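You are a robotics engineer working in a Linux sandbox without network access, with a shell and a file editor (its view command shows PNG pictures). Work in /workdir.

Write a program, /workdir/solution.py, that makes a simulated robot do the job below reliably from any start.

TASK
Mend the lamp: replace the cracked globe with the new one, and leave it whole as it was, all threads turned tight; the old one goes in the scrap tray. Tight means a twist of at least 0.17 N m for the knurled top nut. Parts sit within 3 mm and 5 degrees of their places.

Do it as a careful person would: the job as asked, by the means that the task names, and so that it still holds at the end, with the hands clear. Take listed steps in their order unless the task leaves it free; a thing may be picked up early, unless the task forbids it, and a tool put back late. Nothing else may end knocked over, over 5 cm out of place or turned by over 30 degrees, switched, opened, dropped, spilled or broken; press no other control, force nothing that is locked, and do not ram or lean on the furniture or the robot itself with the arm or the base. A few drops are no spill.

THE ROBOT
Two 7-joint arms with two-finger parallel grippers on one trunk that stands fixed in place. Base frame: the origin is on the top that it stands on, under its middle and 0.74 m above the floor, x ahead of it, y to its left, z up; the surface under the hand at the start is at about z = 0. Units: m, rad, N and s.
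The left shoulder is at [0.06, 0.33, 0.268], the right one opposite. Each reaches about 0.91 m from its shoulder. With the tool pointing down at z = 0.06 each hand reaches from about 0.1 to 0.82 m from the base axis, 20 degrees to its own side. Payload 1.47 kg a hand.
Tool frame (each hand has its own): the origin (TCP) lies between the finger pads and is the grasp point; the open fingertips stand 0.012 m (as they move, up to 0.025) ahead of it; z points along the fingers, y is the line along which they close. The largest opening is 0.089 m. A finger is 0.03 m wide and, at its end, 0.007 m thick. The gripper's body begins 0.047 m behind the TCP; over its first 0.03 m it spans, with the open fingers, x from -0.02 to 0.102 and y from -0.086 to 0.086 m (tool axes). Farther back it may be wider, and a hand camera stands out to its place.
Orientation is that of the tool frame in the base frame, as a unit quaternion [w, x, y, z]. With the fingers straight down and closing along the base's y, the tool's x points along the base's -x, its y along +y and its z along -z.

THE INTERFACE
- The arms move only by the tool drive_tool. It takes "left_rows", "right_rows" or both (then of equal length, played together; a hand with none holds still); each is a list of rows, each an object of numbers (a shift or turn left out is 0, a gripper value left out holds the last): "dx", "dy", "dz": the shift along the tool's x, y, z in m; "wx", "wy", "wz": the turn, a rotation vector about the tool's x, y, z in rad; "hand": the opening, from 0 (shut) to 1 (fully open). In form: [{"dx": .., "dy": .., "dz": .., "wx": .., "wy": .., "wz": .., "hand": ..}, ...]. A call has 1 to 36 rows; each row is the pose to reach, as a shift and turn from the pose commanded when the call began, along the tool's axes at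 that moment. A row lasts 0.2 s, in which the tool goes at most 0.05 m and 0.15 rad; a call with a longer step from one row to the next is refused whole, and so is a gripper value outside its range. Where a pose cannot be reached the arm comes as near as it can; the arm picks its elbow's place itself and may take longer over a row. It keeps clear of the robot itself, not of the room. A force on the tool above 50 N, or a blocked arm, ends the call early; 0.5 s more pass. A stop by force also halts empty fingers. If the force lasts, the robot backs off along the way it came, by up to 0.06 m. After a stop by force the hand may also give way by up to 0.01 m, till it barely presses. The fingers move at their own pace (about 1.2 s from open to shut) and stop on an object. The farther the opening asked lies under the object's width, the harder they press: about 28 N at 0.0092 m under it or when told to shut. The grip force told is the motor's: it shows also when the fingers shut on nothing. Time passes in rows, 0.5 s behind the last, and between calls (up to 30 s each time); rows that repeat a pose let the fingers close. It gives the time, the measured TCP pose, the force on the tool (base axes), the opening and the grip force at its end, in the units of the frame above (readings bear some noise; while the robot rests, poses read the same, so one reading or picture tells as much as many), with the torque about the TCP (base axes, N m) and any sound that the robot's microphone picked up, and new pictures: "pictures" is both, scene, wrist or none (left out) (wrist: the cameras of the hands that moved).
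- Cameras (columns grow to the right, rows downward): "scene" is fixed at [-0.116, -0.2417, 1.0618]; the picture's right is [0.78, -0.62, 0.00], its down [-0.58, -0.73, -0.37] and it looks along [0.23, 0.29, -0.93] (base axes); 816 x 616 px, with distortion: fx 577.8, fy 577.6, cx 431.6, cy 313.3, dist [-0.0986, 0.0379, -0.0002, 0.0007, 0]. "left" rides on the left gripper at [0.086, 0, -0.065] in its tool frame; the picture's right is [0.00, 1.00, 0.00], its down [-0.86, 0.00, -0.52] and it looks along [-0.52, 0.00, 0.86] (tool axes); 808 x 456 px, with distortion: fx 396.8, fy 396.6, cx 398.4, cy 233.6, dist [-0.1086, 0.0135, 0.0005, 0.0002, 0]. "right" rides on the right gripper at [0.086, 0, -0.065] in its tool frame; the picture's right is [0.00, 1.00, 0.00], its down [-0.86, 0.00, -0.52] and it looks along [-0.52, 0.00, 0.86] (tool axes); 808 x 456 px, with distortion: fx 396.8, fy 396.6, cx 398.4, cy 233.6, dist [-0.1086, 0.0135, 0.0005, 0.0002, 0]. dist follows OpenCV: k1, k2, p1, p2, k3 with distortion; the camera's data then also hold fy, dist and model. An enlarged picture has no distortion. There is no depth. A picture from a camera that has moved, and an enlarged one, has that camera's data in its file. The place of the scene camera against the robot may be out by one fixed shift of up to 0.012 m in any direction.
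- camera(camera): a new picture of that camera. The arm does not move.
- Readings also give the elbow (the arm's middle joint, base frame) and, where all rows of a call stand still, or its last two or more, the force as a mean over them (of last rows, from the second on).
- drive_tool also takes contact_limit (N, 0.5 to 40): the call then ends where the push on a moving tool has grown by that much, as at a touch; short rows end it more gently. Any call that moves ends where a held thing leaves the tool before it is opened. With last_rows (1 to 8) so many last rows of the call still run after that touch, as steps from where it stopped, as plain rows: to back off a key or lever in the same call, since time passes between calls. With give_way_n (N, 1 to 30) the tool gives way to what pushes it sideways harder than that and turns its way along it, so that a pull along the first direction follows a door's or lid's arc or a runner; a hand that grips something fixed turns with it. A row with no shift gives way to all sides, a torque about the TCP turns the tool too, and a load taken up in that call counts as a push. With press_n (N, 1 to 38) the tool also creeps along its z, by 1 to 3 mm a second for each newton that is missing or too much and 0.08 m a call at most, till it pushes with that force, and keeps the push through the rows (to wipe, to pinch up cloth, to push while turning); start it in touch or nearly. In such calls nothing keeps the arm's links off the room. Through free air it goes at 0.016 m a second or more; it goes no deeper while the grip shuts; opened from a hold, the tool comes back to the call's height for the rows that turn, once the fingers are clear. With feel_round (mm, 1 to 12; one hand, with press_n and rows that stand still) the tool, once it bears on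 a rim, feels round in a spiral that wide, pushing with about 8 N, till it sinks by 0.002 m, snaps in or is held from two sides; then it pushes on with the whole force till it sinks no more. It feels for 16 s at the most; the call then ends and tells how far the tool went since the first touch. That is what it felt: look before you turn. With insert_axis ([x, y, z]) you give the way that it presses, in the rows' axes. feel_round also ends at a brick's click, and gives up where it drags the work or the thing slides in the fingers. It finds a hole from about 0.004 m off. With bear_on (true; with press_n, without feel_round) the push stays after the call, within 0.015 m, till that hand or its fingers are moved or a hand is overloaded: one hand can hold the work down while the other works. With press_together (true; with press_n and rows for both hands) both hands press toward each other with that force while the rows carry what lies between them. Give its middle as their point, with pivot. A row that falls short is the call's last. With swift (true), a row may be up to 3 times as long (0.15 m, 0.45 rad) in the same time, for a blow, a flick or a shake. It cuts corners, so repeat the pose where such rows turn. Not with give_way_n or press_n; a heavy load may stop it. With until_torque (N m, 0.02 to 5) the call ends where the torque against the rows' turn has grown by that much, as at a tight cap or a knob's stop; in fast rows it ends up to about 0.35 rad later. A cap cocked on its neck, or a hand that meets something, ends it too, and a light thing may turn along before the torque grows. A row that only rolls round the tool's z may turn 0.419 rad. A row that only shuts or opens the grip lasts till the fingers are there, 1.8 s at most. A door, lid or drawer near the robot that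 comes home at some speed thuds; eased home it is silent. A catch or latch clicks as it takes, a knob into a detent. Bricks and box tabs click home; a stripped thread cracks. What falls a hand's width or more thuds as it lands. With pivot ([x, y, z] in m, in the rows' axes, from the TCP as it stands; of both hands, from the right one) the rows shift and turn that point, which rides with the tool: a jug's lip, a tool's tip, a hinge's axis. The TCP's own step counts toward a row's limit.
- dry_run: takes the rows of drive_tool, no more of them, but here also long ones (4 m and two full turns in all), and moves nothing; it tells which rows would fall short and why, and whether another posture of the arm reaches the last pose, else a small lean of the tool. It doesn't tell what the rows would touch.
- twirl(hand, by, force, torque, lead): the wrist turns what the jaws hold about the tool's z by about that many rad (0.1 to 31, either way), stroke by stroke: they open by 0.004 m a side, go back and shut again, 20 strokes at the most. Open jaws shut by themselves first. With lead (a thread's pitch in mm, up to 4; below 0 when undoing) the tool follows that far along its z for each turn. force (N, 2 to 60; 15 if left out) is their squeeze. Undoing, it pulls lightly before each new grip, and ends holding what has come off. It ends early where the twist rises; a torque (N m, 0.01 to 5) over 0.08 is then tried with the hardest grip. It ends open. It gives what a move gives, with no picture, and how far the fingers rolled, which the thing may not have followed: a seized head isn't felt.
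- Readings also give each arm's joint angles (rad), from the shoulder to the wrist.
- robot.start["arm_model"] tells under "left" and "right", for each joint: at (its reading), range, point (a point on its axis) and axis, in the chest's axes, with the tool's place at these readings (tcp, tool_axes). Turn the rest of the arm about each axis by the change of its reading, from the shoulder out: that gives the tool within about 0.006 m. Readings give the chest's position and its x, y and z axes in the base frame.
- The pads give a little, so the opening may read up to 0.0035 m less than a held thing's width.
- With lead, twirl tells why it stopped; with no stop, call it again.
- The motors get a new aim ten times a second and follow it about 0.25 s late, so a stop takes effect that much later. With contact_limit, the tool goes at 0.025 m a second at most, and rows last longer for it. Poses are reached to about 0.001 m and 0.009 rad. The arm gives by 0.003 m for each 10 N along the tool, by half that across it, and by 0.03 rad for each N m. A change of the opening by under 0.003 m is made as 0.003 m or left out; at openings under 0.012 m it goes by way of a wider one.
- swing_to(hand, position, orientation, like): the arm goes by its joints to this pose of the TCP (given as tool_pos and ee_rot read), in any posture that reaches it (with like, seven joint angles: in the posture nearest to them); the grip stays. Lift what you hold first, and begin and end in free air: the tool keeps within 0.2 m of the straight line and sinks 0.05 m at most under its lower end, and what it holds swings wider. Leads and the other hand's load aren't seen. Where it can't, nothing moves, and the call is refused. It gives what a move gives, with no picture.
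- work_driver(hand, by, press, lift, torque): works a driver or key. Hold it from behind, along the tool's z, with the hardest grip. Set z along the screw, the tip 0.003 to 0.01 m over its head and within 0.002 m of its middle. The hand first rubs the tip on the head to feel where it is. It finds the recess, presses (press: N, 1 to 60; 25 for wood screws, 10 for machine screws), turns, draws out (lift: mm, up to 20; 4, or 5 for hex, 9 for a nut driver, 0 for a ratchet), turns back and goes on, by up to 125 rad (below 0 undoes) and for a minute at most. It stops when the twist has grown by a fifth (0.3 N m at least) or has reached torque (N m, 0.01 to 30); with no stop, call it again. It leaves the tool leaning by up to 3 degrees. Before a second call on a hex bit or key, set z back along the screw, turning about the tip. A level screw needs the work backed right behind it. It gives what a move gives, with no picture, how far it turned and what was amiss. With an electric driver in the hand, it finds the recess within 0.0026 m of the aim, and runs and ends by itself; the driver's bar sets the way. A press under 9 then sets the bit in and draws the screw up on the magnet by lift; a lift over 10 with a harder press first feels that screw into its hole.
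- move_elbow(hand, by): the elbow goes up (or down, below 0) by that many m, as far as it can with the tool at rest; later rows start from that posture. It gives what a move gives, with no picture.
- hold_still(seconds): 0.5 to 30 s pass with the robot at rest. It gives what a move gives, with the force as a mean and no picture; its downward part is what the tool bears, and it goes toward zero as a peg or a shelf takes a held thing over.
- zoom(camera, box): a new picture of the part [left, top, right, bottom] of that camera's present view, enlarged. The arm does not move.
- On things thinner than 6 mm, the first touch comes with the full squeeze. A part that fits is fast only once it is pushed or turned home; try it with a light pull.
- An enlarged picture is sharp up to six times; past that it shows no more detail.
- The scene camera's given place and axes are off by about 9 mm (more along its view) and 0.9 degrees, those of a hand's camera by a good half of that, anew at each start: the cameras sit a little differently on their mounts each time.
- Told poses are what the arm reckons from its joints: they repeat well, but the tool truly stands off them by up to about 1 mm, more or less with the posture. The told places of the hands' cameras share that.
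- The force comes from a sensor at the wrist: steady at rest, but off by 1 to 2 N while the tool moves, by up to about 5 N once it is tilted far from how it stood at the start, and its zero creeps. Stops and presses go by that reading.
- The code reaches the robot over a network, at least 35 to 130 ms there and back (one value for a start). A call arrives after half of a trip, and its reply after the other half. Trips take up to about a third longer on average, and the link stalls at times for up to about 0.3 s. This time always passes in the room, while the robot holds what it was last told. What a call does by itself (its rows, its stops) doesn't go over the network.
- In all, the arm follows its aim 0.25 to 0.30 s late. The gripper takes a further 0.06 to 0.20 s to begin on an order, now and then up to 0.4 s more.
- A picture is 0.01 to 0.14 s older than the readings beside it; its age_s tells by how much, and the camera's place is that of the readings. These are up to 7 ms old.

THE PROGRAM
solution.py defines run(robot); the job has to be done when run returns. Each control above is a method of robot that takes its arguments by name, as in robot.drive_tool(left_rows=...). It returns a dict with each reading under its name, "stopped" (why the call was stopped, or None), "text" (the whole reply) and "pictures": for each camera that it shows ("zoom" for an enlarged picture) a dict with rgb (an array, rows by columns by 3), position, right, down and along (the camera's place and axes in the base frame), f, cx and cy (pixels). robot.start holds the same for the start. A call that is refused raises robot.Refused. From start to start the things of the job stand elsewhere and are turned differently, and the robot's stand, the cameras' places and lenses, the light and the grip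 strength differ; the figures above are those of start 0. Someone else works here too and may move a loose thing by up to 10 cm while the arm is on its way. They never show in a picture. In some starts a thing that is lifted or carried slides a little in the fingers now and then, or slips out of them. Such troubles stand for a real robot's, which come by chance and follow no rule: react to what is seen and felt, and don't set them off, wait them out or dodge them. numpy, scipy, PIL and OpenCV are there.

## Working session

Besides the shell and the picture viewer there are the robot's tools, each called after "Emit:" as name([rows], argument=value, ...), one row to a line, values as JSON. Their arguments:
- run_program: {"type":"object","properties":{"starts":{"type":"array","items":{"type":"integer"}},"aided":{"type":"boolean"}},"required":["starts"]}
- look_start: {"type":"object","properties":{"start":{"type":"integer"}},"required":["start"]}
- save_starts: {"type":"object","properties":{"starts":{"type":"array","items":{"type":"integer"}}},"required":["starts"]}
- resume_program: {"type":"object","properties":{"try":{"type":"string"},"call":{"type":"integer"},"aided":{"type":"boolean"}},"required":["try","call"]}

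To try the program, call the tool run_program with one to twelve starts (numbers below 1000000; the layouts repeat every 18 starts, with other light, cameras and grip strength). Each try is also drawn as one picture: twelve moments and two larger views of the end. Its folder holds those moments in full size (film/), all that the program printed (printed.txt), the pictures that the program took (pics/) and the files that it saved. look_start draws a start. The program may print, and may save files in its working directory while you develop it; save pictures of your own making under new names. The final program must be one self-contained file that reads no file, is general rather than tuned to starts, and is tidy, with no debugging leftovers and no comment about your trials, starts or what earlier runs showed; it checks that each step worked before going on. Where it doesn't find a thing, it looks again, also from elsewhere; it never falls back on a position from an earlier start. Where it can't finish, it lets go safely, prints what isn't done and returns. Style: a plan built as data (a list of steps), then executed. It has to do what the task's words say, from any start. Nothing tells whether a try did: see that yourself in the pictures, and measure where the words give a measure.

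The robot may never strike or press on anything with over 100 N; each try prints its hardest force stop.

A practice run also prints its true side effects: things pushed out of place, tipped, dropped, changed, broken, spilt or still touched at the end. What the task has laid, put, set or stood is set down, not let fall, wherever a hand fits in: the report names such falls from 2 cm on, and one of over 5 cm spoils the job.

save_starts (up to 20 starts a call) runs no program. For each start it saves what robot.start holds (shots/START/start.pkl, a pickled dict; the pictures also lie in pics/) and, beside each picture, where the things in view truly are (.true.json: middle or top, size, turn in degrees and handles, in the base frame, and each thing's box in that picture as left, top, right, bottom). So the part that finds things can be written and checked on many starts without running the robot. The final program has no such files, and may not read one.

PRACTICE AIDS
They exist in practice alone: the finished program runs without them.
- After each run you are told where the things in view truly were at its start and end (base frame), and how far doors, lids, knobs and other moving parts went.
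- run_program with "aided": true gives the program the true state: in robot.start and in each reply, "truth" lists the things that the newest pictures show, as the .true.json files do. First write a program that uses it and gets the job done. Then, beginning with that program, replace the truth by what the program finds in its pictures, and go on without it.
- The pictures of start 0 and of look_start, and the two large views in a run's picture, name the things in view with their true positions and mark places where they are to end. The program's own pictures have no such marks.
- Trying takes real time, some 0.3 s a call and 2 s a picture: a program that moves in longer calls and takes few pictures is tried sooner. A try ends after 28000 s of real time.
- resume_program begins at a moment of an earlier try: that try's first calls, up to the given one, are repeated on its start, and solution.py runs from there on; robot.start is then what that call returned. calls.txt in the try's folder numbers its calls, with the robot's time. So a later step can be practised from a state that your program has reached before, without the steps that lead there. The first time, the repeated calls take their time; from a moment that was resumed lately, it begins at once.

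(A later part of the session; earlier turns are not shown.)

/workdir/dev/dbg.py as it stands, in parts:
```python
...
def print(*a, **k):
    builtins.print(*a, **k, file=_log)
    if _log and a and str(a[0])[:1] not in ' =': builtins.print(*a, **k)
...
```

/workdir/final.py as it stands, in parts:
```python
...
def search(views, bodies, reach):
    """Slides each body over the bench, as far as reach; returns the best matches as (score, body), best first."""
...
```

```bash
cd /workdir; cat > dev/lg.py <<'E'
import sys,re,glob
f=glob.glob(f'/workdir/runs/{sys.argv[1]}*/log.txt')[0]; a,b=int(sys.argv[2]),int(sys.argv[3]); keep=sys.argv[4].split(',') if len(sys.argv)>4 else ['tank','nut']
n=0
for l in open(f):
    m=re.match(r'  #(\d+)',l)
    if m: n=int(m[1])
    if not a<=n<=b: continue
    l=re.sub(r' <(\w+) [^>]*>',lambda m:m[0] if m[1] in keep else '',l.rstrip())
    if 'q' not in keep: l=re.sub(r' q\[[^]]*\]','',l)
    l=re.sub(r'STOP stopped in row (\d+) \(\w+ hand\): the (\w+)[^<]*',r'STOP\1 \2 ',l); l=re.sub(r" t\d+ "," ",l,1).replace('rows','r').replace(' wz0.00','').replace("'",'').replace('np.float64','')
    print(l.strip()[:190])
E
python3 dev/lg.py 036_start55 8 110
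```

```text
#8 r swing  p[437.6 -197.4 340.1] e[0.1 -0.1 0.1] r[-2 -1 -1] w88.8/0 F[-0.1 -0.3 -0.6] T0.00
#9 camera {camera: right}
fit lamp v[7] foot[437.5 -197.5 -0.0] d[-0.1 -0.2 -0.0] tilt[0 0] found 0.88
#10 r r2 wz-0.00  p[437.3 -197.0 273.8] e[-0.2 0.5 -0.2] r[-2 1 -1] w44.8/0 F[0.1 -0.1 0.3] T0.01
#11 camera {camera: right}
fit lamp v[8] foot[437.4 -197.4 -0.0] d[-0.1 0.1 -0.0] tilt[0 0] found 0.86
#12 r r7 wz-0.00 {contact: 5} p[437.3 -197.4 241.5] e[-0.1 -0.0 -0.3] r[-2 1 -1] w44.8/0 F[0.1 -0.4 -0.3] T0.00
#13 r r1  p[437.4 -197.2 241.7] e[0.0 0.2 -0.1] r[-2 1 -1] w24.4/28 F[0.6 0.3 -0.4] T0.01
#14 r r1  p[437.4 -197.2 241.7] e[0.0 0.2 -0.1] r[-2 1 -1] w34.4/0 F[0.3 -0.2 -0.5] T0.01
#15 r r1 wz-0.26  p[437.6 -197.5 241.8] e[0.2 -0.1 0.0] r[-2 -2 -0] w34.4/0 F[-0.3 -0.2 -0.4] T0.01
#16 r r1  p[437.6 -197.5 241.7] e[0.2 -0.1 -0.1] r[-2 0 -2] w23.7/28 F[-0.4 -0.1 -0.4] T-0.03
#17 r r1  p[437.6 -197.5 241.6] e[0.2 -0.1 -0.2] r[-2 0 -2] w34.8/0 F[-0.5 -0.2 -0.5] T0.01
#18 r r1 wz-0.26  p[437.6 -197.2 241.7] e[0.2 0.2 -0.1] r[-2 -2 -1] w34.8/0 F[-0.3 -0.2 -0.4] T0.00
#19 r r1  p[437.6 -197.6 241.6] e[0.2 -0.2 -0.2] r[-2 -2 -3] w24.8/28 F[-0.4 -1.9 -0.1] T0.00
#20 r r1  p[437.5 -197.2 241.6] e[0.1 0.2 -0.2] r[-2 -2 -1] w35.2/0 F[-0.3 -0.2 -0.3] T0.01
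#21 r r1 wz-0.26  p[437.5 -197.1 241.6] e[0.1 0.3 -0.2] r[-2 -2 2] w35.2/0 F[-0.1 0.0 -0.3] T0.00
#22 r r2 wz0.57  p[437.1 -197.1 242.4] e[-0.3 0.3 0.6] r[-2 0 -1] w35.2/0 F[0.3 -0.4 -0.2] T0.01
#23 r r1  p[437.5 -197.6 241.1] e[0.1 -0.2 -0.7] r[-4 3 -1] w23.3/28 F[-0.4 -1.2 -0.3] T-0.03
#24 r r1  p[437.5 -197.6 241.1] e[0.2 -0.1 -0.7] r[-4 3 -1] w23.3/28 F[-0.6 -1.3 -0.3] T-0.05
#25 r r1  p[437.4 -197.6 241.1] e[0.8 0.2 1.2] r[-2 -2 -1] w23.3/28 F[2.3 -0.4 1.2] T-0.04
#26 r r1  p[437.4 -197.6 241.1] e[1.5 0.5 4.5] r[-3 -4 -1] w23.3/27 F[0.3 -1.2 6.8] T-0.04
#27 r r1  p[437.3 -197.6 241.1] e[2.0 0.8 6.6] r[-1 -8 -1] w23.3/28 F[-0.1 0.3 11.0] T-0.09
#28 r r1  p[437.3 -197.6 241.1] e[2.2 0.8 7.3] r[-1 -8 -1] w23.3/28 F[0.0 0.2 10.9] T-0.07
#29 r r1  p[437.3 -197.6 241.1] e[2.4 0.8 8.0] r[-1 -8 -1] w23.3/28 F[-1.1 -0.2 12.8] T-0.07
#30 r r1 wz-0.08  p[437.2 -197.7 241.1] e[2.5 0.7 8.0] r[1 -10 -6] w23.3/28 F[1.9 -0.6 11.6] T-0.25
#31 r r1 wz-0.08  p[437.2 -197.9 241.1] e[2.4 0.5 8.4] r[3 -10 -5] w23.3/28 F[-1.5 0.8 12.4] T-0.22
#32 r r1 wz-0.08  p[437.1 -197.9 241.1] e[2.6 0.4 8.6] r[3 -10 -5] w23.3/28 F[1.6 -1.0 11.9] T-0.15
#33 r r1 wz-0.08  p[437.1 -198.0 241.1] e[2.5 0.4 8.9] r[4 -12 -3] w23.3/29 F[-1.8 -1.7 14.5] T-0.13
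#34 r r1 wz-0.08  p[436.7 -197.9 241.1] e[2.2 0.6 8.3] r[6 -16 -7] w23.3/28 F[1.8 -0.5 12.0] T-0.09
#35 r r1 wz-0.08  p[436.7 -198.0 241.1] e[2.1 0.5 8.6] r[5 -16 -1] w23.3/28 F[1.0 -1.1 13.5] T-0.04
#36 r r1 wz-0.08  p[436.9 -198.0 241.1] e[2.1 0.6 8.3] r[5 -10 -0] w23.3/28 F[-1.2 -1.5 12.6] T-0.03
#37 r r1 wz-0.08  p[436.8 -198.1 241.1] e[2.2 0.6 8.4] r[6 -11 -0] w23.3/28 F[1.9 -0.7 11.8] T-0.03
#38 r r1  p[436.9 -198.1 241.1] e[1.3 0.4 5.5] r[6 -11 -0] w23.3/28 F[0.9 -0.4 9.0] T-0.03
#39 r r1  p[436.9 -198.1 241.1] e[0.3 0.1 2.1] r[3 -8 -0] w23.3/28 F[1.3 0.0 2.7] T-0.03
#40 r r1  p[437.0 -198.1 241.1] e[0.0 -0.1 1.1] r[3 -6 -0] w23.3/28 F[-0.8 -0.2 2.3] T-0.03
#41 r r1  p[437.1 -198.1 240.1] e[0.1 -0.1 0.1] r[4 3 -0] w44.4/0 F[-0.2 -0.2 -0.5] T0.00
#42 r r2  p[436.6 -197.8 319.6] e[-0.5 0.3 -0.4] r[0 0 0] w44.4/0 F[0.0 -0.1 -0.6] T0.00
==== step 2 unscrew the top nut and set it aside at call 42
take right cost 0.7 roll -3.141592653589793 top nut
travel right cost 0.7 roll -3.141592653589793
#43 r swing  p[437.3 -197.0 340.1] e[-0.1 0.4 0.1] r[4 -2 -3] w44.4/0 F[-0.3 -0.2 -0.8] T0.00
#44 camera {camera: right}
fit lamp v[9] foot[437.3 -197.1 -0.0] d[-0.0 0.3 0.0] tilt[0 0] found 0.87
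#45 r r2  p[437.6 -197.2 272.9] e[0.3 -0.1 0.1] r[4 -0 -1] w44.4/0 F[0.1 -0.5 0.1] T0.00
#46 camera {camera: right}
fit lamp v[10] foot[437.3 -197.1 -0.0] d[-0.1 0.0 -0.0] tilt[0 0] found 0.83
#47 r r7 {contact: 5} p[437.4 -197.5 241.4] e[0.1 -0.4 -0.5] r[4 -2 -1] w44.4/0 F[-0.1 -0.3 0.0] T0.00
unscrew right cost 0.7 roll -3.141592653589793
#48 r r1  p[437.3 -197.5 242.3] e[0.0 -0.4 0.4] r[2 -0 -1] w24.8/28 F[-0.9 -1.1 0.5] T0.00
#49 r r8 wz-3.14  p[436.6 -196.3 243.1] e[-0.7 0.8 0.2] r[4 4 3] w24.8/28 F[-0.9 2.8 0.5] T-0.02 <nut [436 -196 225] y-8 t0> <tank [436 -195 113] y142 t0>
#50 r r1  p[436.9 -197.2 243.1] e[-0.4 -0.1 0.2] r[-6 3 3] w35.2/0 F[-0.1 -0.1 -0.2] T0.00 <nut [435 -194 224] y-8 t0>
#51 r r8 wz3.15  p[437.4 -196.9 242.5] e[0.1 0.2 -0.4] r[-2 2 -3] w35.2/0 F[-0.3 -0.6 -0.4] T0.00
#52 r r1  p[437.6 -195.7 243.1] e[0.2 1.2 0.6] r[2 -2 -0] w24.8/28 F[0.4 1.7 0.1] T-0.01
#53 r r8 wz-3.14  p[437.9 -197.7 244.2] e[0.5 -0.8 0.7] r[5 -7 2] w24.8/28 F[2.2 -1.0 -0.3] T-0.02 <nut [441 -198 225] y172 t1> <tank [442 -199 113] y163 t1>
#54 r r1  p[436.9 -196.8 244.1] e[-0.5 0.1 0.6] r[6 -5 2] w35.2/0 F[0.1 0.0 -0.3] T0.00 <nut [443 -199 225] y172 t0>
#55 r r8 wz3.14  p[437.1 -197.3 243.9] e[-0.3 -0.4 0.4] r[2 -4 -2] w35.2/0 F[-0.2 -0.4 -0.2] T0.00
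#56 r r1 wz-0.01  p[437.6 -196.3 242.6] e[0.3 0.8 -0.3] r[-0 -2 3] w35.2/0 F[-0.1 -0.4 -0.4] T0.00
#57 r r1  p[436.8 -197.6 242.7] e[-0.5 -0.5 -0.2] r[-0 -2 3] w35.2/0 F[-0.3 -0.4 -0.3] T0.00
#58 r r1  p[436.9 -197.6 243.8] e[-0.4 -0.5 0.9] r[-1 8 3] w24.4/28 F[-0.3 -0.5 0.0] T-0.01
#59 r r8 wz-3.14  p[438.9 -196.7 246.6] e[1.6 0.4 2.7] r[2 2 5] w24.4/28 F[3.1 0.6 2.6] T-0.02 <nut [432 -196 227] y-43 t3> <tank [438 -194 115] y169 t3>
#60 r r1  p[439.8 -196.4 246.4] e[2.5 0.7 2.5] r[0 -0 5] w34.4/0 F[-0.1 -0.2 0.1] T0.00 <nut [443 -192 225] y-32 t0> <tank [443 -192 112] y170 t0>
#61 r r8 wz3.14  p[436.7 -197.1 244.2] e[-0.6 -0.0 0.3] r[4 2 3] w34.8/1 F[-0.6 1.6 -1.1] T0.03
#62 r r1  p[437.8 -196.9 244.1] e[0.5 0.2 0.7] r[-2 -2 -5] w34.8/1 F[-0.3 1.7 0.7] T0.02
#63 r r1 wz-0.01  p[437.7 -197.4 243.9] e[0.4 -0.3 0.5] r[2 -4 7] w35.2/1 F[1.3 1.9 1.4] T0.00
#64 r r1  p[436.9 -196.7 243.9] e[-0.4 0.4 0.5] r[2 4 7] w24.8/28 F[0.6 2.4 2.1] T0.01 <nut [442 -197 226] y-64 t1> <tank [442 -195 113] y170 t1>
#65 r r8 wz-3.14  p[436.9 -198.1 243.4] e[-0.4 -1.0 -1.0] r[1 6 5] w24.4/28 F[-2.2 0.1 -0.2] T-0.02 <nut [433 -197 226] y114 t0> <tank [432 -197 113] y-176 t0>
#66 r r1  p[437.0 -198.2 243.5] e[-0.3 -1.1 -0.9] r[1 6 5] w34.8/0 F[0.2 -0.2 -0.2] T-0.01 <nut [431 -197 225] y114 t0>
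#67 r r8 wz3.14  p[436.8 -197.3 243.7] e[-0.5 -0.2 -0.7] r[-1 8 -3] w34.8/0 F[0.3 -0.5 0.0] T0.00
#68 r r1  p[437.1 -197.7 243.8] e[0.3 -0.4 0.1] r[-0 -2 8] w24.1/28 F[1.0 -0.1 -0.2] T-0.03
#69 r r8 wz-3.14  p[437.0 -197.7 246.5] e[0.2 -0.4 1.8] r[0 -0 8] w23.3/28 F[-3.5 -1.0 4.8] T-0.03 <nut [442 -199 228] y-80 t3> <tank [437 -200 115] y-172 t3>
#70 r r1  p[436.5 -197.9 246.4] e[-0.3 -0.6 1.7] r[-2 0 10] w34.4/0 F[-0.3 -0.5 0.1] T-0.01 <nut [432 -201 226] y-75 t0> <tank [432 -201 112] y-172 t0>
#71 r r8 wz3.14  p[437.4 -198.2 244.7] e[0.6 -0.9 0.0] r[2 -0 6] w34.4/0 F[0.4 -0.3 -0.1] T-0.01
#72 r r1 wz0.01  p[437.1 -197.1 244.4] e[-0.2 -0.0 -0.0] r[4 -2 -1] w34.4/0 F[0.2 0.0 0.0] T0.00
#73 r r1  p[437.1 -198.0 245.0] e[0.0 -0.9 0.6] r[-14 -1 -2] w23.3/28 F[0.3 -2.9 0.7] T0.00 <nut [432 -197 227] y-79 t1> <tank [432 -199 113] y-172 t1>
#74 r r8 wz-3.14  p[437.6 -197.4 244.7] e[0.5 -0.3 -0.7] r[-8 -3 2] w23.3/28 F[1.1 -2.3 -0.1] T-0.04 <nut [443 -198 227] y101 t0> <tank [443 -199 113] y-159 t0>
#75 r r1  p[436.5 -196.7 245.4] e[-0.6 0.4 0.0] r[-8 -3 2] w34.4/0 F[0.0 -0.1 -0.1] T-0.01 <nut [443 -200 226] y101 t0>
#76 r r8 wz3.15  p[436.8 -197.0 245.3] e[-0.3 0.1 -0.1] r[-6 1 4] w34.4/0 F[0.0 -0.5 -0.3] T-0.01
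#77 r r1 wz-0.00  p[437.9 -196.7 245.2] e[0.6 0.4 0.3] r[-2 -2 -3] w34.4/0 F[0.1 -0.3 -0.2] T0.00
#78 r r1 wz-0.00  p[436.8 -197.0 244.9] e[-0.5 0.1 -0.0] r[-2 0 -3] w34.4/0 F[0.3 -0.3 -0.2] T0.00
#79 r r1  p[436.6 -197.6 244.9] e[-0.7 -0.5 -0.0] r[-4 0 -5] w23.3/27 F[-1.0 -2.6 0.3] T-0.01
#80 r r8 wz-3.14  p[436.0 -197.3 246.0] e[-1.3 -0.2 0.1] r[-4 2 5] w23.3/28 F[-3.5 -0.3 1.4] T-0.02 <nut [429 -196 227] y-122 t0> <tank [428 -196 113] y-127 t0>
#81 r r1  p[437.0 -197.4 245.7] e[-0.3 -0.3 -0.2] r[2 2 5] w34.4/0 F[-0.1 -0.1 -0.3] T0.00
#82 r r8 wz3.15  p[436.6 -196.9 246.0] e[-0.7 0.2 0.1] r[0 -0 1] w34.4/0 F[0.1 0.1 0.0] T0.00
#83 r r1 wz-0.01  p[437.8 -197.7 244.8] e[0.5 -0.6 -0.6] r[0 -0 -1] w34.4/0 F[0.1 -0.4 -0.2] T0.00
#84 r r1 wz-0.00  p[436.6 -196.6 245.7] e[-0.7 0.5 0.3] r[0 -0 -1] w34.4/0 F[0.1 -0.2 -0.4] T0.00
#85 r r1  p[436.6 -197.1 245.6] e[-0.7 -0.0 0.2] r[0 -0 -1] w23.3/28 F[-0.1 -2.1 -0.2] T0.00
#86 r r8 wz-3.14  p[437.1 -196.1 246.0] e[-0.2 1.0 -0.4] r[2 -2 3] w23.3/28 F[-0.3 0.7 0.0] T0.00 <nut [446 -198 227] y-34 t0> <tank [446 -198 112] y-101 t0>
#87 r r1  p[437.2 -196.2 247.2] e[-0.1 0.9 0.8] r[4 -2 3] w34.4/0 F[0.0 -0.4 -0.2] T0.00
#88 r r8 wz3.15  p[437.4 -196.9 247.0] e[0.1 0.2 0.6] r[2 -2 -3] w34.4/0 F[-0.1 -0.6 0.1] T-0.01
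#89 r r1 wz-0.01  p[436.7 -197.2 245.8] e[-0.6 -0.1 -0.1] r[2 -2 3] w34.4/0 F[0.1 -0.2 0.1] T-0.01
#90 r r1  p[436.8 -196.7 245.8] e[0.1 0.5 0.0] r[-0 -0 2] w23.3/28 F[0.2 1.8 0.0] T0.01
#91 r r8 wz-3.14  p[436.6 -196.5 246.5] e[-0.1 0.7 -0.3] r[1 10 2] w23.3/28 F[-2.4 1.4 0.7] T-0.05 <nut [428 -195 227] y56 t0> <tank [427 -194 113] y-71 t0>
#92 r r1  p[436.5 -197.0 246.2] e[-0.2 0.2 -0.6] r[2 4 2] w34.4/0 F[-0.4 -0.3 -0.1] T-0.01 <nut [426 -194 227] y57 t0>
#93 r r8 wz3.14  p[436.7 -197.3 246.2] e[0.0 -0.1 -0.6] r[2 2 -0] w34.4/0 F[-0.1 -0.4 -0.1] T-0.01 <nut [427 -192 227] y-55 t0> <tank [427 -192 112] y-72 t0>
#94 r r1  p[437.5 -196.3 247.0] e[0.2 0.8 0.6] r[-6 -3 3] w34.4/0 F[0.0 -0.2 0.0] T-0.01
#95 r r1  p[437.6 -197.4 246.1] e[0.3 -0.3 -0.3] r[3 6 -7] w34.4/0 F[0.1 0.0 -0.1] T-0.01
#96 r r1  p[437.1 -196.6 246.9] e[-0.2 0.5 0.5] r[3 6 -5] w24.8/28 F[0.5 2.0 0.5] T-0.03 <nut [426 -194 227] y-55 t0>
#97 r r8 wz-3.14  p[438.4 -198.3 248.5] e[1.1 -1.2 1.1] r[4 2 -1] w24.8/28 F[2.0 -1.6 1.6] T-0.04 <nut [449 -200 228] y125 t2> <tank [452 -202 114] y-26 t2>
#98 r r1  p[437.2 -197.4 247.6] e[-0.1 -0.3 0.2] r[1 8 -1] w35.2/0 F[-0.2 -0.4 -0.3] T-0.01 <nut [455 -203 227] y121 t0> <tank [455 -203 112] y-26 t0>
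#99 r r8 wz3.15  p[438.3 -198.0 248.8] e[1.0 -0.9 1.4] r[4 2 -11] w35.2/0 F[1.9 0.1 2.8] T0.00 <nut [406 -221 234] y120 t13> <tank [430 -212 122] y-26 t13>
#100 r r1 wz-0.02  p[438.0 -197.1 248.4] e[0.7 -0.0 1.5] r[-2 0 1] w35.2/0 F[2.5 0.0 5.2] T0.01 <nut [406 -219 234] y120 t13>
#101 r r1  p[437.0 -196.3 247.6] e[-0.3 0.8 0.7] r[-4 -2 3] w35.5/1 F[2.6 0.1 6.1] T0.03 <nut [406 -216 234] y120 t12> <tank [430 -210 122] y-26 t12>
#102 r r1  p[436.8 -196.6 246.5] e[-0.5 0.5 -0.4] r[-2 0 -1] w0.0/22 F[2.4 0.2 5.5] T0.01 <nut [416 -213 233] y121 t10> <tank [435 -208 120] y-25 t10>
unscrew the top nut and set it aside: the fingers did not shut on the top nut
recover
#103 r r1  p[437.8 -196.3 248.1] e[0.5 0.8 1.2] r[-2 -2 -1] w19.6/0 F[1.7 0.6 2.5] T0.02 <nut [415 -223 234] y121 t11> <tank [434 -213 121] y-25 t11>
#104 r r3  p[435.4 -196.6 336.8] e[-1.9 0.5 -3.2] r[-3 6 7] w20.0/0 F[0.0 -0.1 -0.4] T-0.02 <nut [454 -207 227] y123 t0> <tank [454 -207 112] y-23 t0>
take right cost 0.3 roll -3.141592653589793 top nut
travel right cost 0.3 roll -3.141592653589793
#105 r swing  p[437.5 -197.2 340.2] e[0.2 -0.1 0.2] r[-4 2 -2] w20.0/0 F[-0.2 0.0 -0.3] T-0.01
#106 camera {camera: right}
fit lamp v[11] foot[453.4 -206.9 -0.0] d[16.1 -9.8 0.0] tilt[0 0] found 0.73
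#107 r r2  p[453.1 -207.1 272.7] e[-0.3 -0.2 -0.1] r[-4 4 -2] w44.8/0 F[0.4 0.0 -0.5] T-0.01
#108 camera {camera: right}
fit lamp v[12] foot[453.4 -206.7 -0.0] d[-0.0 0.1 -0.0] tilt[0 0] found 0.64
#109 r r6 wz-0.00 {contact: 5} p[453.4 -206.8 246.8] e[0.0 -0.1 -0.1] r[-4 2 -2] w44.8/0 F[-0.2 -0.3 0.0] T-0.01
unscrew right cost 0.3 roll -3.141592653589793
#110 r r1  p[453.3 -206.9 246.9] e[-0.1 -0.2 -0.0] r[-4 2 -2] w24.8/28 F[-0.3 -0.6 0.1] T-0.01/workdir/dev/lg.py:10: DeprecationWarning: 'count' is passed as positional argument
  l=re.sub(r'STOP stopped in row (\d+) \(\w+ hand\): the (\w+)[^<]*',r'STOP\1 \2 ',l); l=re.sub(r" t\d+ "," ",l,1).replace('rows','r').replace(' wz0.00','').replace("'",'').replace('np.float64','')
```

```bash
cd /workdir; sed -i 's/l,1)/l,count=1)/' dev/lg.py; cat > dev/yaw.py <<'E'
import sys,re,glob
for f in sorted(glob.glob(f'/workdir/runs/{sys.argv[1]}*/log.txt')):
    out=[]; cur=None; tm=0
    for l in open(f):
        m=re.search(r'<tank \[(\S+) (\S+) \S+\] y(\S+) t(\d+)',l)
        if m: cur=m.groups(); tm=max(tm,int(cur[3]))
        if l.startswith('==== step') and cur: out.append(f"{l.split()[2]}:({cur[0]},{cur[1]}) y{cur[2]}"+(f" t{tm}" if tm else '')); tm=0
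    print(f.split('/')[-2],' | '.join(o for k,o in enumerate(out) if k==0 or o.split(':')[1]!=out[k-1].split(':')[1]))
E
python3 dev/yaw.py 024; python3 dev/yaw.py 036; python3 dev/lg.py 036_start36 44 100 | grep -v "^fit\|camera" | cut -c1-170
```

```text
024_start36 1:(130,-50) y-90
024_start37 1:(438,-198) y135 | 3:(437,-197) y-175 | 10:(439,-195) y-175 | 11:(437,-195) y168
024_start41 1:(130,-150) y-90 | 10:(133,-149) y-97
024_start45 1:(420,300) y90 | 10:(418,301) y91 | 11:(411,302) y71
024_start48 1:(70,150) y90 | 10:(70,151) y89
024_start49 3:(220,-304) y133
036_start36 1:(130,-50) y-90 | 3:(131,-49) y-57 t1 | 4:(131,-49) y-57 | 11:(130,-48) y-157 t2 | 12:(130,-48) y-157
036_start49 3:(220,-300) y106 | 10:(222,-299) y106 | 11:(226,-302) y6 t1 | 12:(226,-302) y6
036_start55 3:(451,-206) y-10 t13 | 4:(451,-206) y-10 | 11:(460,-185) y-149 t11 | 12:(460,-185) y-149
#45 l r2  p[130.0 -49.1 272.6] e[0.2 0.5 -0.2] r[0 0 -1] w44.4/0 F[-0.1 -0.1 0.2] T0.00
#47 l r7 {contact: 5} p[129.5 -49.5 242.3] e[-0.4 -0.1 0.4] r[0 0 -1] w44.4/0 F[-0.1 -0.3 0.3] T0.00
unscrew left cost 1.6 roll -3.141592653589793
#48 l r1  p[129.7 -49.4 241.9] e[-0.2 -0.0 -0.0] r[0 0 -1] w24.8/28 F[0.7 -0.2 0.3] T-0.01
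#49 l r8 wz-3.14  p[130.9 -48.9 242.4] e[1.0 0.5 -0.5] r[3 -0 2] w24.8/28 F[1.5 0.0 -0.5] T-0.05 <nut [131 -48 224] y124 t0> <tank [131 -48 112] y-87 t0>
#50 l r1  p[129.6 -49.4 243.2] e[-0.3 -0.0 0.3] r[3 -0 2] w35.2/0 F[-0.1 0.1 0.1] T0.00
#51 l r8 wz3.14  p[129.8 -49.3 243.0] e[-0.1 0.1 0.1] r[-3 0 -1] w35.2/0 F[-0.2 -0.2 0.0] T-0.01
#52 l r1 wz-0.00  p[130.1 -49.2 241.6] e[0.2 0.2 -0.8] r[-3 0 1] w35.2/0 F[-0.3 -0.1 0.0] T0.01
#53 l r1  p[130.3 -49.4 242.6] e[0.4 -0.0 0.2] r[11 -4 1] w35.2/0 F[-0.2 -0.1 0.1] T0.00
#54 l r1  p[130.5 -49.7 242.9] e[0.6 -0.3 0.5] r[10 -5 1] w24.8/28 F[2.1 0.6 0.4] T0.00
#55 l r8 wz-3.14  p[129.4 -49.6 243.7] e[-0.5 -0.2 0.3] r[8 6 6] w24.8/28 F[-1.5 2.5 0.8] T-0.02 <nut [130 -50 225] y-56 t1> <tank [129 -49 113] y-84 t1>
#56 l r1  p[129.2 -49.7 243.7] e[-0.7 -0.3 0.3] r[5 -6 -1] w35.2/0 F[-0.2 0.0 0.2] T0.01 <nut [129 -48 225] y-56 t0>
#57 l r8 wz3.15  p[129.7 -49.5 244.1] e[-0.2 -0.1 0.7] r[3 -3 -4] w35.2/0 F[-0.1 0.2 0.4] T0.01
#58 l r1 wz-0.01  p[129.9 -49.7 243.0] e[0.0 -0.3 0.1] r[2 7 5] w35.2/0 F[-0.2 -0.1 0.1] T-0.01
#59 l r1  p[129.0 -49.6 243.1] e[-0.9 0.1 0.1] r[2 1 -1] w24.8/28 F[-2.7 0.5 0.7] T-0.01
#60 l r8 wz-3.14  p[129.3 -49.6 243.7] e[-0.6 0.1 -0.3] r[1 -2 -3] w24.8/28 F[-2.4 1.2 1.1] T-0.02 <nut [129 -50 226] y124 t0>
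#61 l r1  p[129.7 -49.7 243.8] e[-0.2 0.0 -0.2] r[-0 -0 -1] w35.2/0 F[-0.2 -0.1 0.2] T0.00
#62 l r8 wz3.14  p[130.0 -49.5 243.8] e[0.1 0.2 -0.2] r[1 -7 -2] w35.2/0 F[-0.3 -0.1 0.0] T0.01
#63 l r1  p[128.8 -49.5 243.9] e[-1.2 0.0 0.1] r[2 1 0] w24.8/28 F[-2.7 0.6 0.9] T0.01
#64 l r8 wz-3.14  p[130.6 -49.3 244.5] e[0.6 0.2 -0.3] r[-2 -4 3] w24.8/28 F[1.5 -1.7 0.0] T0.01 <nut [131 -49 226] y-56 t1> <tank [132 -50 113] y-77 t1>
#65 l r1  p[130.3 -49.4 244.5] e[0.3 0.1 -0.3] r[-2 -1 2] w35.2/0 F[-0.3 0.1 -0.2] T0.00
#66 l r8 wz3.14  p[130.1 -49.6 244.5] e[0.1 -0.1 -0.3] r[-0 0 -6] w35.2/0 F[-0.4 0.0 -0.1] T-0.01
#67 l r1 wz-0.00  p[130.1 -49.7 244.9] e[0.2 -0.3 1.0] r[3 -0 1] w35.2/0 F[-0.4 0.0 0.0] T0.00
#68 l r1  p[129.4 -48.8 244.0] e[-0.5 0.6 0.1] r[3 -0 1] w35.2/0 F[-0.4 -0.1 0.1] T0.00
#69 l r1  p[130.5 -49.0 243.5] e[0.6 0.4 -0.4] r[-2 6 2] w24.8/28 F[2.3 -0.4 0.7] T0.00
#70 l r8 wz-3.14  p[130.1 -49.4 243.7] e[0.2 -0.0 -1.2] r[-4 -1 9] w24.8/28 F[1.2 -0.9 -0.3] T-0.01 <tank [131 -48 112] y-74 t0>
#71 l r1  p[130.1 -49.3 244.6] e[0.2 0.1 -0.3] r[-4 -1 9] w35.2/0 F[-0.1 0.1 0.0] T0.00
#72 l r8 wz3.15  p[129.6 -49.2 244.2] e[-0.3 0.2 -0.7] r[2 1 1] w35.2/0 F[-0.2 0.1 -0.1] T0.01
#73 l r1  p[130.1 -49.3 244.4] e[0.5 -0.1 0.2] r[0 -0 3] w24.8/28 F[2.1 -0.6 0.3] T-0.01
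#74 l r8 wz-3.14  p[128.2 -49.2 245.1] e[-1.4 0.0 -0.1] r[0 3 7] w24.8/28 F[-2.7 1.2 1.3] T-0.01 <nut [129 -50 227] y-55 t0> <tank [128 -49 113] y-70 t0>
#75 l r1  p[129.6 -48.5 245.2] e[-0.0 0.7 0.0] r[-1 2 8] w35.2/0 F[-0.2 -0.1 -0.1] T0.00 <nut [127 -49 227] y-55 t0>
#76 l r8 wz3.15  p[129.4 -48.6 245.2] e[-0.2 0.6 0.0] r[-4 -1 -3] w35.2/0 F[-0.3 0.1 0.2] T0.00
#77 l r1 wz-0.01  p[129.9 -49.8 245.0] e[0.0 -0.4 0.1] r[-1 2 4] w35.2/0 F[-0.4 -0.1 -0.1] T0.00
#78 l r1  p[128.7 -49.7 245.0] e[-1.2 0.1 0.0] r[-1 2 -2] w24.8/27 F[-2.8 0.5 1.0] T0.02 <nut [129 -49 227] y-55 t0>
#79 l r8 wz-3.14  p[129.3 -49.3 245.3] e[-0.6 0.5 -0.7] r[3 3 4] w24.8/28 F[0.5 1.2 -1.7] T0.02 <tank [130 -49 112] y-61 t0>
#80 l r1  p[129.9 -50.3 246.3] e[-0.0 -0.5 0.3] r[2 4 4] w35.2/0 F[-0.3 0.0 -0.2] T0.00
#81 l r8 wz3.15  p[130.0 -49.5 246.1] e[0.1 0.3 0.1] r[1 -2 0] w35.2/0 F[-0.4 0.0 -0.1] T0.00
#82 l r1 wz-0.00  p[129.9 -49.5 245.4] e[0.0 -0.1 -0.0] r[0 3 -1] w35.2/0 F[-0.2 0.0 0.0] T0.00
#83 l r1  p[129.5 -49.5 245.4] e[-0.4 0.0 0.0] r[0 0 0] w24.8/28 F[-1.8 0.2 0.2] T0.00
#84 l r8 wz-3.14  p[129.5 -49.2 245.8] e[-0.4 0.3 -0.6] r[-3 -3 7] w24.8/28 F[-0.5 -0.7 -0.8] T0.03
#85 l r1  p[129.6 -49.5 246.3] e[-0.3 0.0 -0.1] r[-3 -3 7] w35.2/0 F[-0.2 -0.1 0.0] T0.00
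#86 l r8 wz3.15  p[130.0 -49.4 246.3] e[0.1 0.1 -0.1] r[-0 -3 2] w35.2/0 F[-0.3 -0.1 -0.1] T0.01
#87 l r1  p[129.4 -49.4 246.2] e[-0.6 0.0 -0.1] r[0 3 3] w24.8/28 F[-2.3 0.1 0.1] T-0.01
#88 l r8 wz-3.14  p[129.3 -49.2 246.6] e[-0.7 0.2 -0.7] r[-3 0 3] w24.8/28 F[-0.4 -1.3 -2.5] T-0.01
#89 l r1  p[129.6 -49.9 247.3] e[-0.4 -0.5 0.0] r[-3 0 3] w35.2/0 F[-0.5 -0.4 -0.1] T-0.01
#90 l r8 wz3.14  p[129.9 -49.9 247.1] e[-0.1 -0.5 -0.2] r[0 0 -3] w35.2/0 F[-0.5 -0.2 0.0] T0.01
#91 l r1 wz-0.01  p[129.6 -48.8 246.8] e[-0.3 0.6 0.4] r[0 0 4] w35.2/0 F[-0.5 -0.2 -0.1] T0.01
#92 l r1  p[130.0 -49.6 246.0] e[0.1 -0.2 -0.4] r[0 0 4] w35.2/0 F[-0.5 -0.1 0.0] T0.01
#93 l r1  p[129.5 -49.6 246.1] e[-0.4 -0.2 -0.3] r[0 3 4] w24.8/28 F[-2.8 0.2 0.3] T-0.01
#94 l r8 wz-3.14  p[129.9 -49.8 246.4] e[0.0 -0.4 -1.0] r[-3 3 -1] w24.8/28 F[-2.2 -0.8 -1.5] T0.02 <nut [130 -50 229] y-55 t0>
#95 l r1  p[130.3 -49.9 247.6] e[0.4 -0.5 0.2] r[-3 3 -4] w35.2/0 F[-0.5 -0.1 -0.1] T0.00
#96 l r8 wz3.14  p[130.0 -49.6 246.9] e[0.1 -0.2 -0.5] r[0 3 -2] w35.2/0 F[-0.4 -0.2 0.0] T0.00
#97 l r1  p[129.5 -49.5 246.9] e[-0.5 0.1 0.0] r[0 0 0] w24.8/28 F[-2.1 0.1 0.0] T-0.02
#98 l r8 wz-3.14  p[130.1 -49.6 247.6] e[0.1 0.0 -0.3] r[-6 -2 7] w24.8/28 F[-0.2 -2.0 -0.2] T-0.01 <tank [131 -50 113] y-59 t1>
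#99 l r1  p[130.1 -50.2 248.7] e[0.1 -0.6 0.8] r[-3 -3 7] w35.2/0 F[-0.3 0.0 0.0] T0.00
#100 l r8 wz3.15  p[130.5 -49.6 248.4] e[0.5 0.0 0.5] r[3 -3 2] w35.2/0 F[-0.5 -0.3 0.0] T0.01
```

```bash
cd /workdir; ls runs/036_start36 runs/036_start55 | grep state; python3 dev/lg.py 036_start36 268 333 | grep -v "^fit\|camera" | cut -c1-175; grep -h "^real" runs/024*/log.txt
```

```text
state_10_call228.pkl
state_11_call292.pkl
state_12_call332.pkl
state_1_call7.pkl
state_2_call42.pkl
state_3_call112.pkl
state_4_call128.pkl
state_5_call144.pkl
state_6_call160.pkl
state_7_call178.pkl
state_8_call193.pkl
state_9_call210.pkl
state_10_call272.pkl
state_11_call352.pkl
state_12_call394.pkl
state_1_call7.pkl
state_2_call42.pkl
state_3_call161.pkl
state_4_call177.pkl
state_5_call192.pkl
state_6_call208.pkl
state_7_call224.pkl
state_8_call239.pkl
state_9_call254.pkl
#268 l r8 wz3.14 {until_t: 0.06} p[129.7 -49.6 243.0] e[-0.5 -0.1 0.1] r[-4 5 -6] w23.2/28 F[-1.9 -1.3 0.2] T0.00 <nut [128 -47 225] y146 t0> <tank [128 -47 112] y-138 t0>
#269 l r1  p[130.2 -49.6 242.6] e[-0.0 -0.1 -0.3] r[-5 3 -6] w34.4/0 F[-0.3 -0.4 0.1] T0.01
#270 l r8 wz-3.15  p[129.6 -50.1 243.1] e[-0.6 -0.6 0.2] r[-2 1 1] w34.4/0 F[-0.3 -0.5 0.1] T0.01
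#271 l r1 wz0.01  p[130.5 -48.5 243.0] e[0.6 1.0 0.1] r[-1 -6 -6] w34.4/0 F[-0.2 -0.2 -0.1] T0.02
#272 l r1 wz-0.01  p[130.2 -49.8 242.8] e[0.3 -0.3 -0.1] r[4 7 3] w34.4/0 F[-0.2 -0.3 0.3] T0.02
#273 l r1  p[129.8 -50.0 242.7] e[-0.1 -0.5 -0.2] r[4 7 3] w23.2/28 F[-0.4 -0.4 0.4] T0.02
#274 l r8 wz3.14 {until_t: 0.06} p[129.9 -49.6 243.7] e[0.0 -0.1 1.3] r[6 3 -1] w23.2/28 F[-0.7 4.0 5.7] T0.03 <nut [132 -53 226] y-34 t2> <tank [132 -49 114] y-141 t2>
#275 l r1  p[129.9 -48.9 243.7] e[0.0 0.6 1.3] r[4 3 -1] w34.4/0 F[-0.3 -0.3 0.2] T0.01 <nut [132 -46 224] y-36 t0> <tank [132 -46 112] y-141 t0>
#276 l r8 wz-3.15  p[129.7 -50.1 241.8] e[-0.2 -0.6 -0.6] r[1 6 3] w34.4/0 F[-0.4 -0.7 0.2] T0.00
#277 l r1 wz0.01  p[129.4 -49.0 242.7] e[-0.5 0.5 0.3] r[-1 3 -1] w34.4/0 F[-0.3 -0.4 0.2] T0.02
#278 l r1 wz-0.00  p[130.4 -49.6 242.6] e[0.5 -0.1 0.2] r[3 -4 -1] w34.4/0 F[-0.2 -0.3 0.1] T0.01
#279 l r1  p[131.6 -49.1 243.1] e[1.7 0.4 0.7] r[3 -6 0] w23.2/28 F[1.5 1.6 1.2] T-0.01
#280 l r32 wz3.14 {until_t: 0.06} p[130.6 -49.0 242.1] e[0.7 0.5 0.2] r[-3 -6 1052] w23.2/28 F[-0.3 -0.4 0.1] T0.00 STOP22 torque <nut [134 -49 224] y-154 t0> <tank [134 -49 1
#281 l r1  p[130.6 -49.0 242.1] e[0.0 0.0 0.0] r[0 0 0] w34.4/0 F[-0.3 -0.4 0.2] T0.02
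#282 l r6 wz-2.09  p[130.1 -49.2 241.9] e[-0.5 -0.2 -0.2] r[6 0 3] w34.4/0 F[-0.2 -0.3 0.2] T0.01
#283 l r1  p[131.2 -48.7 242.2] e[1.1 0.5 0.3] r[-3 -1 3] w24.8/28 F[1.9 1.0 0.6] T0.02
#284 l r32 wz3.14 {until_t: 0.06} p[130.1 -49.1 241.4] e[-0.0 0.1 -0.0] r[-9 0 -4] w24.8/28 F[-2.9 -0.5 0.6] T0.04 <nut [130 -48 224] y25 t0> <tank [130 -48 112] y-157 t0>
#285 l r1  p[130.1 -49.1 241.3] e[-0.0 0.1 -0.1] r[-9 0 -4] w34.8/0 F[-0.3 -0.3 0.1] T0.02
#286 l r8 wz-3.15  p[130.1 -49.0 241.9] e[-0.0 0.2 0.5] r[-6 -3 -0] w34.8/0 F[-0.4 -0.4 0.3] T0.02
#287 l r1 wz0.01  p[130.3 -50.0 241.1] e[0.4 -0.5 -0.7] r[3 5 -1] w34.8/0 F[-0.2 -0.4 0.2] T0.02
#288 l r1 wz-0.00  p[129.8 -49.2 241.8] e[-0.1 0.3 -0.0] r[-5 3 -1] w34.8/0 F[-0.4 -0.2 0.3] T0.02
#289 l r1  p[129.8 -49.3 242.0] e[-0.1 0.2 0.2] r[-3 -5 -1] w24.8/28 F[0.2 0.2 0.3] T0.02
#290 l r32 wz3.14 {until_t: 0.06} p[129.4 -49.4 241.9] e[-0.5 0.1 0.6] r[-8 4 2833] w24.8/28 F[-0.8 -0.4 0.1] T-0.03 STOP4 torque
#291 l r1  p[129.5 -49.4 241.9] e[0.1 0.0 0.0] r[0 0 0] w44.8/0 F[-0.4 -0.3 0.1] T0.01
#292 l r3  p[129.4 -49.1 340.9] e[0.0 0.3 0.9] r[0 0 0] w44.8/0 F[-0.3 -0.5 0.3] T0.02
==== step 11 turn the top nut tight at call 292
wrench
travel left cost 0.5 roll 3.141592653589793
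#293 l swing  p[129.7 -48.8 340.2] e[-0.2 0.7 0.2] r[6 -1 3] w44.8/0 F[-0.4 -0.5 0.3] T0.01 like[1.62 -0.32 -0.20 2.04 -0.06 1.42 0.48]
#295 l r2  p[128.0 -46.2 274.1] e[-0.5 0.6 0.1] r[4 -2 0] w44.8/0 F[-0.5 -0.3 0.3] T0.02
#297 l r7 wz-0.00 {contact: 5} p[128.2 -46.9 242.1] e[-0.2 -0.5 0.3] r[1 -3 0] w44.8/0 F[-0.2 -0.5 0.3] T0.03
#298 l r1  p[128.0 -46.5 241.6] e[-0.4 -0.1 -0.2] r[4 -2 -2] w23.6/28 F[-0.4 0.4 0.7] T-0.01
#299 l r1  p[128.0 -46.5 241.6] e[-0.4 -0.1 -0.2] r[4 -2 -2] w35.2/0 F[-0.3 -0.4 0.3] T0.01
#300 l r1 wz0.26  p[128.1 -46.6 241.6] e[-0.3 -0.2 -0.2] r[0 -3 -0] w35.2/0 F[-0.5 -0.4 0.1] T0.02
#301 l r1  p[128.4 -46.5 241.6] e[0.0 -0.1 -0.2] r[3 -2 2] w24.4/27 F[1.4 0.1 0.4] T0.04
#302 l r1  p[128.4 -46.5 241.5] e[0.0 -0.1 -0.3] r[3 -2 2] w34.4/0 F[-0.3 -0.4 0.2] T0.03
#303 l r1 wz0.26  p[128.6 -46.5 242.2] e[0.2 -0.1 0.4] r[-0 3 -1] w34.4/0 F[-0.3 -0.4 0.1] T0.03
#304 l r1  p[128.6 -46.6 242.1] e[0.2 -0.2 0.3] r[1 -1 -1] w24.8/29 F[2.0 -0.2 0.3] T0.03
#305 l r1  p[128.1 -46.7 242.0] e[-0.3 -0.3 0.2] r[1 -1 -1] w35.2/0 F[-0.3 -0.5 0.2] T0.02
#306 l r1 wz0.26  p[127.9 -46.6 241.7] e[-0.5 -0.2 -0.1] r[-0 -3 -2] w35.2/0 F[-0.2 -0.4 0.3] T0.03
#307 l r2 wz-0.74  p[128.6 -46.6 242.1] e[0.2 -0.2 0.3] r[0 -0 6] w35.2/0 F[-0.3 -0.3 0.3] T0.01
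#308 l r1  p[128.4 -46.7 242.2] e[0.0 -0.3 0.4] r[0 -0 3] w23.6/28 F[-0.8 -0.9 0.3] T-0.02
#309 l r1  p[128.4 -46.7 242.2] e[0.1 -0.2 0.4] r[0 -0 3] w23.6/28 F[-0.9 -0.9 0.2] T-0.03
#310 l r1  p[128.4 -46.7 242.1] e[0.3 -0.7 2.2] r[-3 -1 3] w23.6/28 F[0.0 -1.4 3.5] T-0.04
#311 l r1  p[128.4 -46.7 242.1] e[0.4 -1.3 4.8] r[-3 -1 2] w23.6/29 F[-0.1 0.3 7.2] T-0.06
#312 l r1  p[128.4 -46.7 242.1] e[0.5 -2.0 7.0] r[-6 -3 3] w23.2/28 F[0.1 0.8 12.0] T-0.03
#313 l r1  p[128.4 -46.7 242.1] e[0.4 -2.3 7.5] r[-8 -2 3] w23.2/27 F[0.2 0.8 12.1] T-0.02
#314 l r1  p[128.4 -46.5 242.1] e[0.4 -2.4 7.9] r[-11 -3 2] w23.2/28 F[-0.6 -3.3 10.8] T-0.03
#315 l r1 wz0.06  p[128.5 -46.5 241.9] e[0.6 -2.3 8.6] r[-14 -1 8] w23.2/27 F[1.0 -1.7 12.5] T0.09
#316 l r1 wz0.06  p[128.7 -46.5 241.8] e[0.7 -2.2 8.8] r[-13 1 5] w23.2/28 F[-0.8 -1.6 14.2] T0.10
#317 l r1 wz0.06  p[128.6 -46.5 241.7] e[0.6 -1.9 8.4] r[-13 -1 -2] w23.2/28 F[0.0 1.2 13.9] T0.09
#318 l r1 wz0.06  p[128.6 -46.4 241.7] e[0.5 -1.9 8.1] r[-13 -5 8] w23.2/28 F[0.6 -1.3 12.8] T0.11
#319 l r1 wz0.06  p[128.8 -46.5 241.6] e[0.6 -2.0 8.2] r[-11 -2 5] w23.2/28 F[-0.3 1.4 13.7] T0.13
#320 l r1 wz0.06  p[128.9 -46.4 241.6] e[0.7 -2.0 8.1] r[-13 0 7] w23.2/28 F[0.7 -1.5 12.6] T0.13
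#321 l r1 wz0.06  p[128.8 -46.4 241.5] e[0.5 -2.0 8.2] r[-11 -4 7] w23.2/28 F[-0.3 1.3 13.9] T0.18
#322 l r1 wz0.06  p[128.9 -46.2 241.5] e[0.6 -1.9 8.0] r[-15 -2 5] w23.2/28 F[0.7 -1.6 12.5] T0.19
#323 l r1 wz0.06  p[129.0 -46.3 241.4] e[0.6 -1.9 8.2] r[-10 -2 11] w23.2/28 F[0.3 -1.0 12.9] T0.18
#324 l r1 wz0.06  p[129.0 -46.3 241.3] e[0.6 -1.9 8.2] r[-11 -3 9] w23.2/28 F[0.4 -1.0 13.1] T0.25
#325 l r1 wz0.06  p[129.2 -46.3 241.3] e[0.7 -1.8 8.3] r[-13 -1 8] w23.2/29 F[0.2 1.1 13.9] T0.27
#326 l r1 wz0.06  p[129.3 -46.4 241.2] e[0.7 -2.0 8.0] r[-13 -0 10] w23.2/28 F[-0.2 1.5 14.0] T0.34
#327 l r1 wz0.06  p[129.2 -46.2 241.1] e[0.6 -2.0 7.7] r[-12 -2 7] w23.2/28 F[0.4 -2.2 10.8] T0.33
#328 l r1  p[129.2 -46.3 241.1] e[0.4 -1.1 5.3] r[-10 -0 3] w23.2/28 F[0.0 -1.3 8.1] T0.24
#329 l r1  p[129.2 -46.3 241.1] e[0.2 -0.2 2.5] r[-6 1 1] w23.2/28 F[-0.4 -1.4 3.5] T0.15
#330 l r1  p[129.2 -46.4 241.1] e[0.1 0.2 1.3] r[-2 -1 -1] w23.2/28 F[-0.5 -0.2 2.6] T0.01
#331 l r1  p[129.1 -46.6 239.9] e[0.0 -0.0 0.1] r[-2 -1 -1] w44.4/0 F[-0.3 -0.4 0.2] T0.02
#332 l r3  p[129.0 -46.2 340.5] e[-0.1 0.4 0.5] r[-3 0 -0] w44.4/0 F[-0.2 -0.5 0.0] T0.01
==== step 12 take the hands clear and look the lamp over at call 332
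The lamp is mended.
real 1166 cpu 52 sim 560.0 pics 39 MB 391
real 604 cpu 85 sim 417.0 pics 21 MB 393
real 943 cpu 57 sim 703.7 pics 39 MB 399
real 897 cpu 75 sim 656.9 pics 39 MB 408
real 870 cpu 59 sim 647.3 pics 39 MB 410
real 924 cpu 83 sim 695.3 pics 39 MB 417
real 697 cpu 112 sim 473.5 pics 23 MB 437
```

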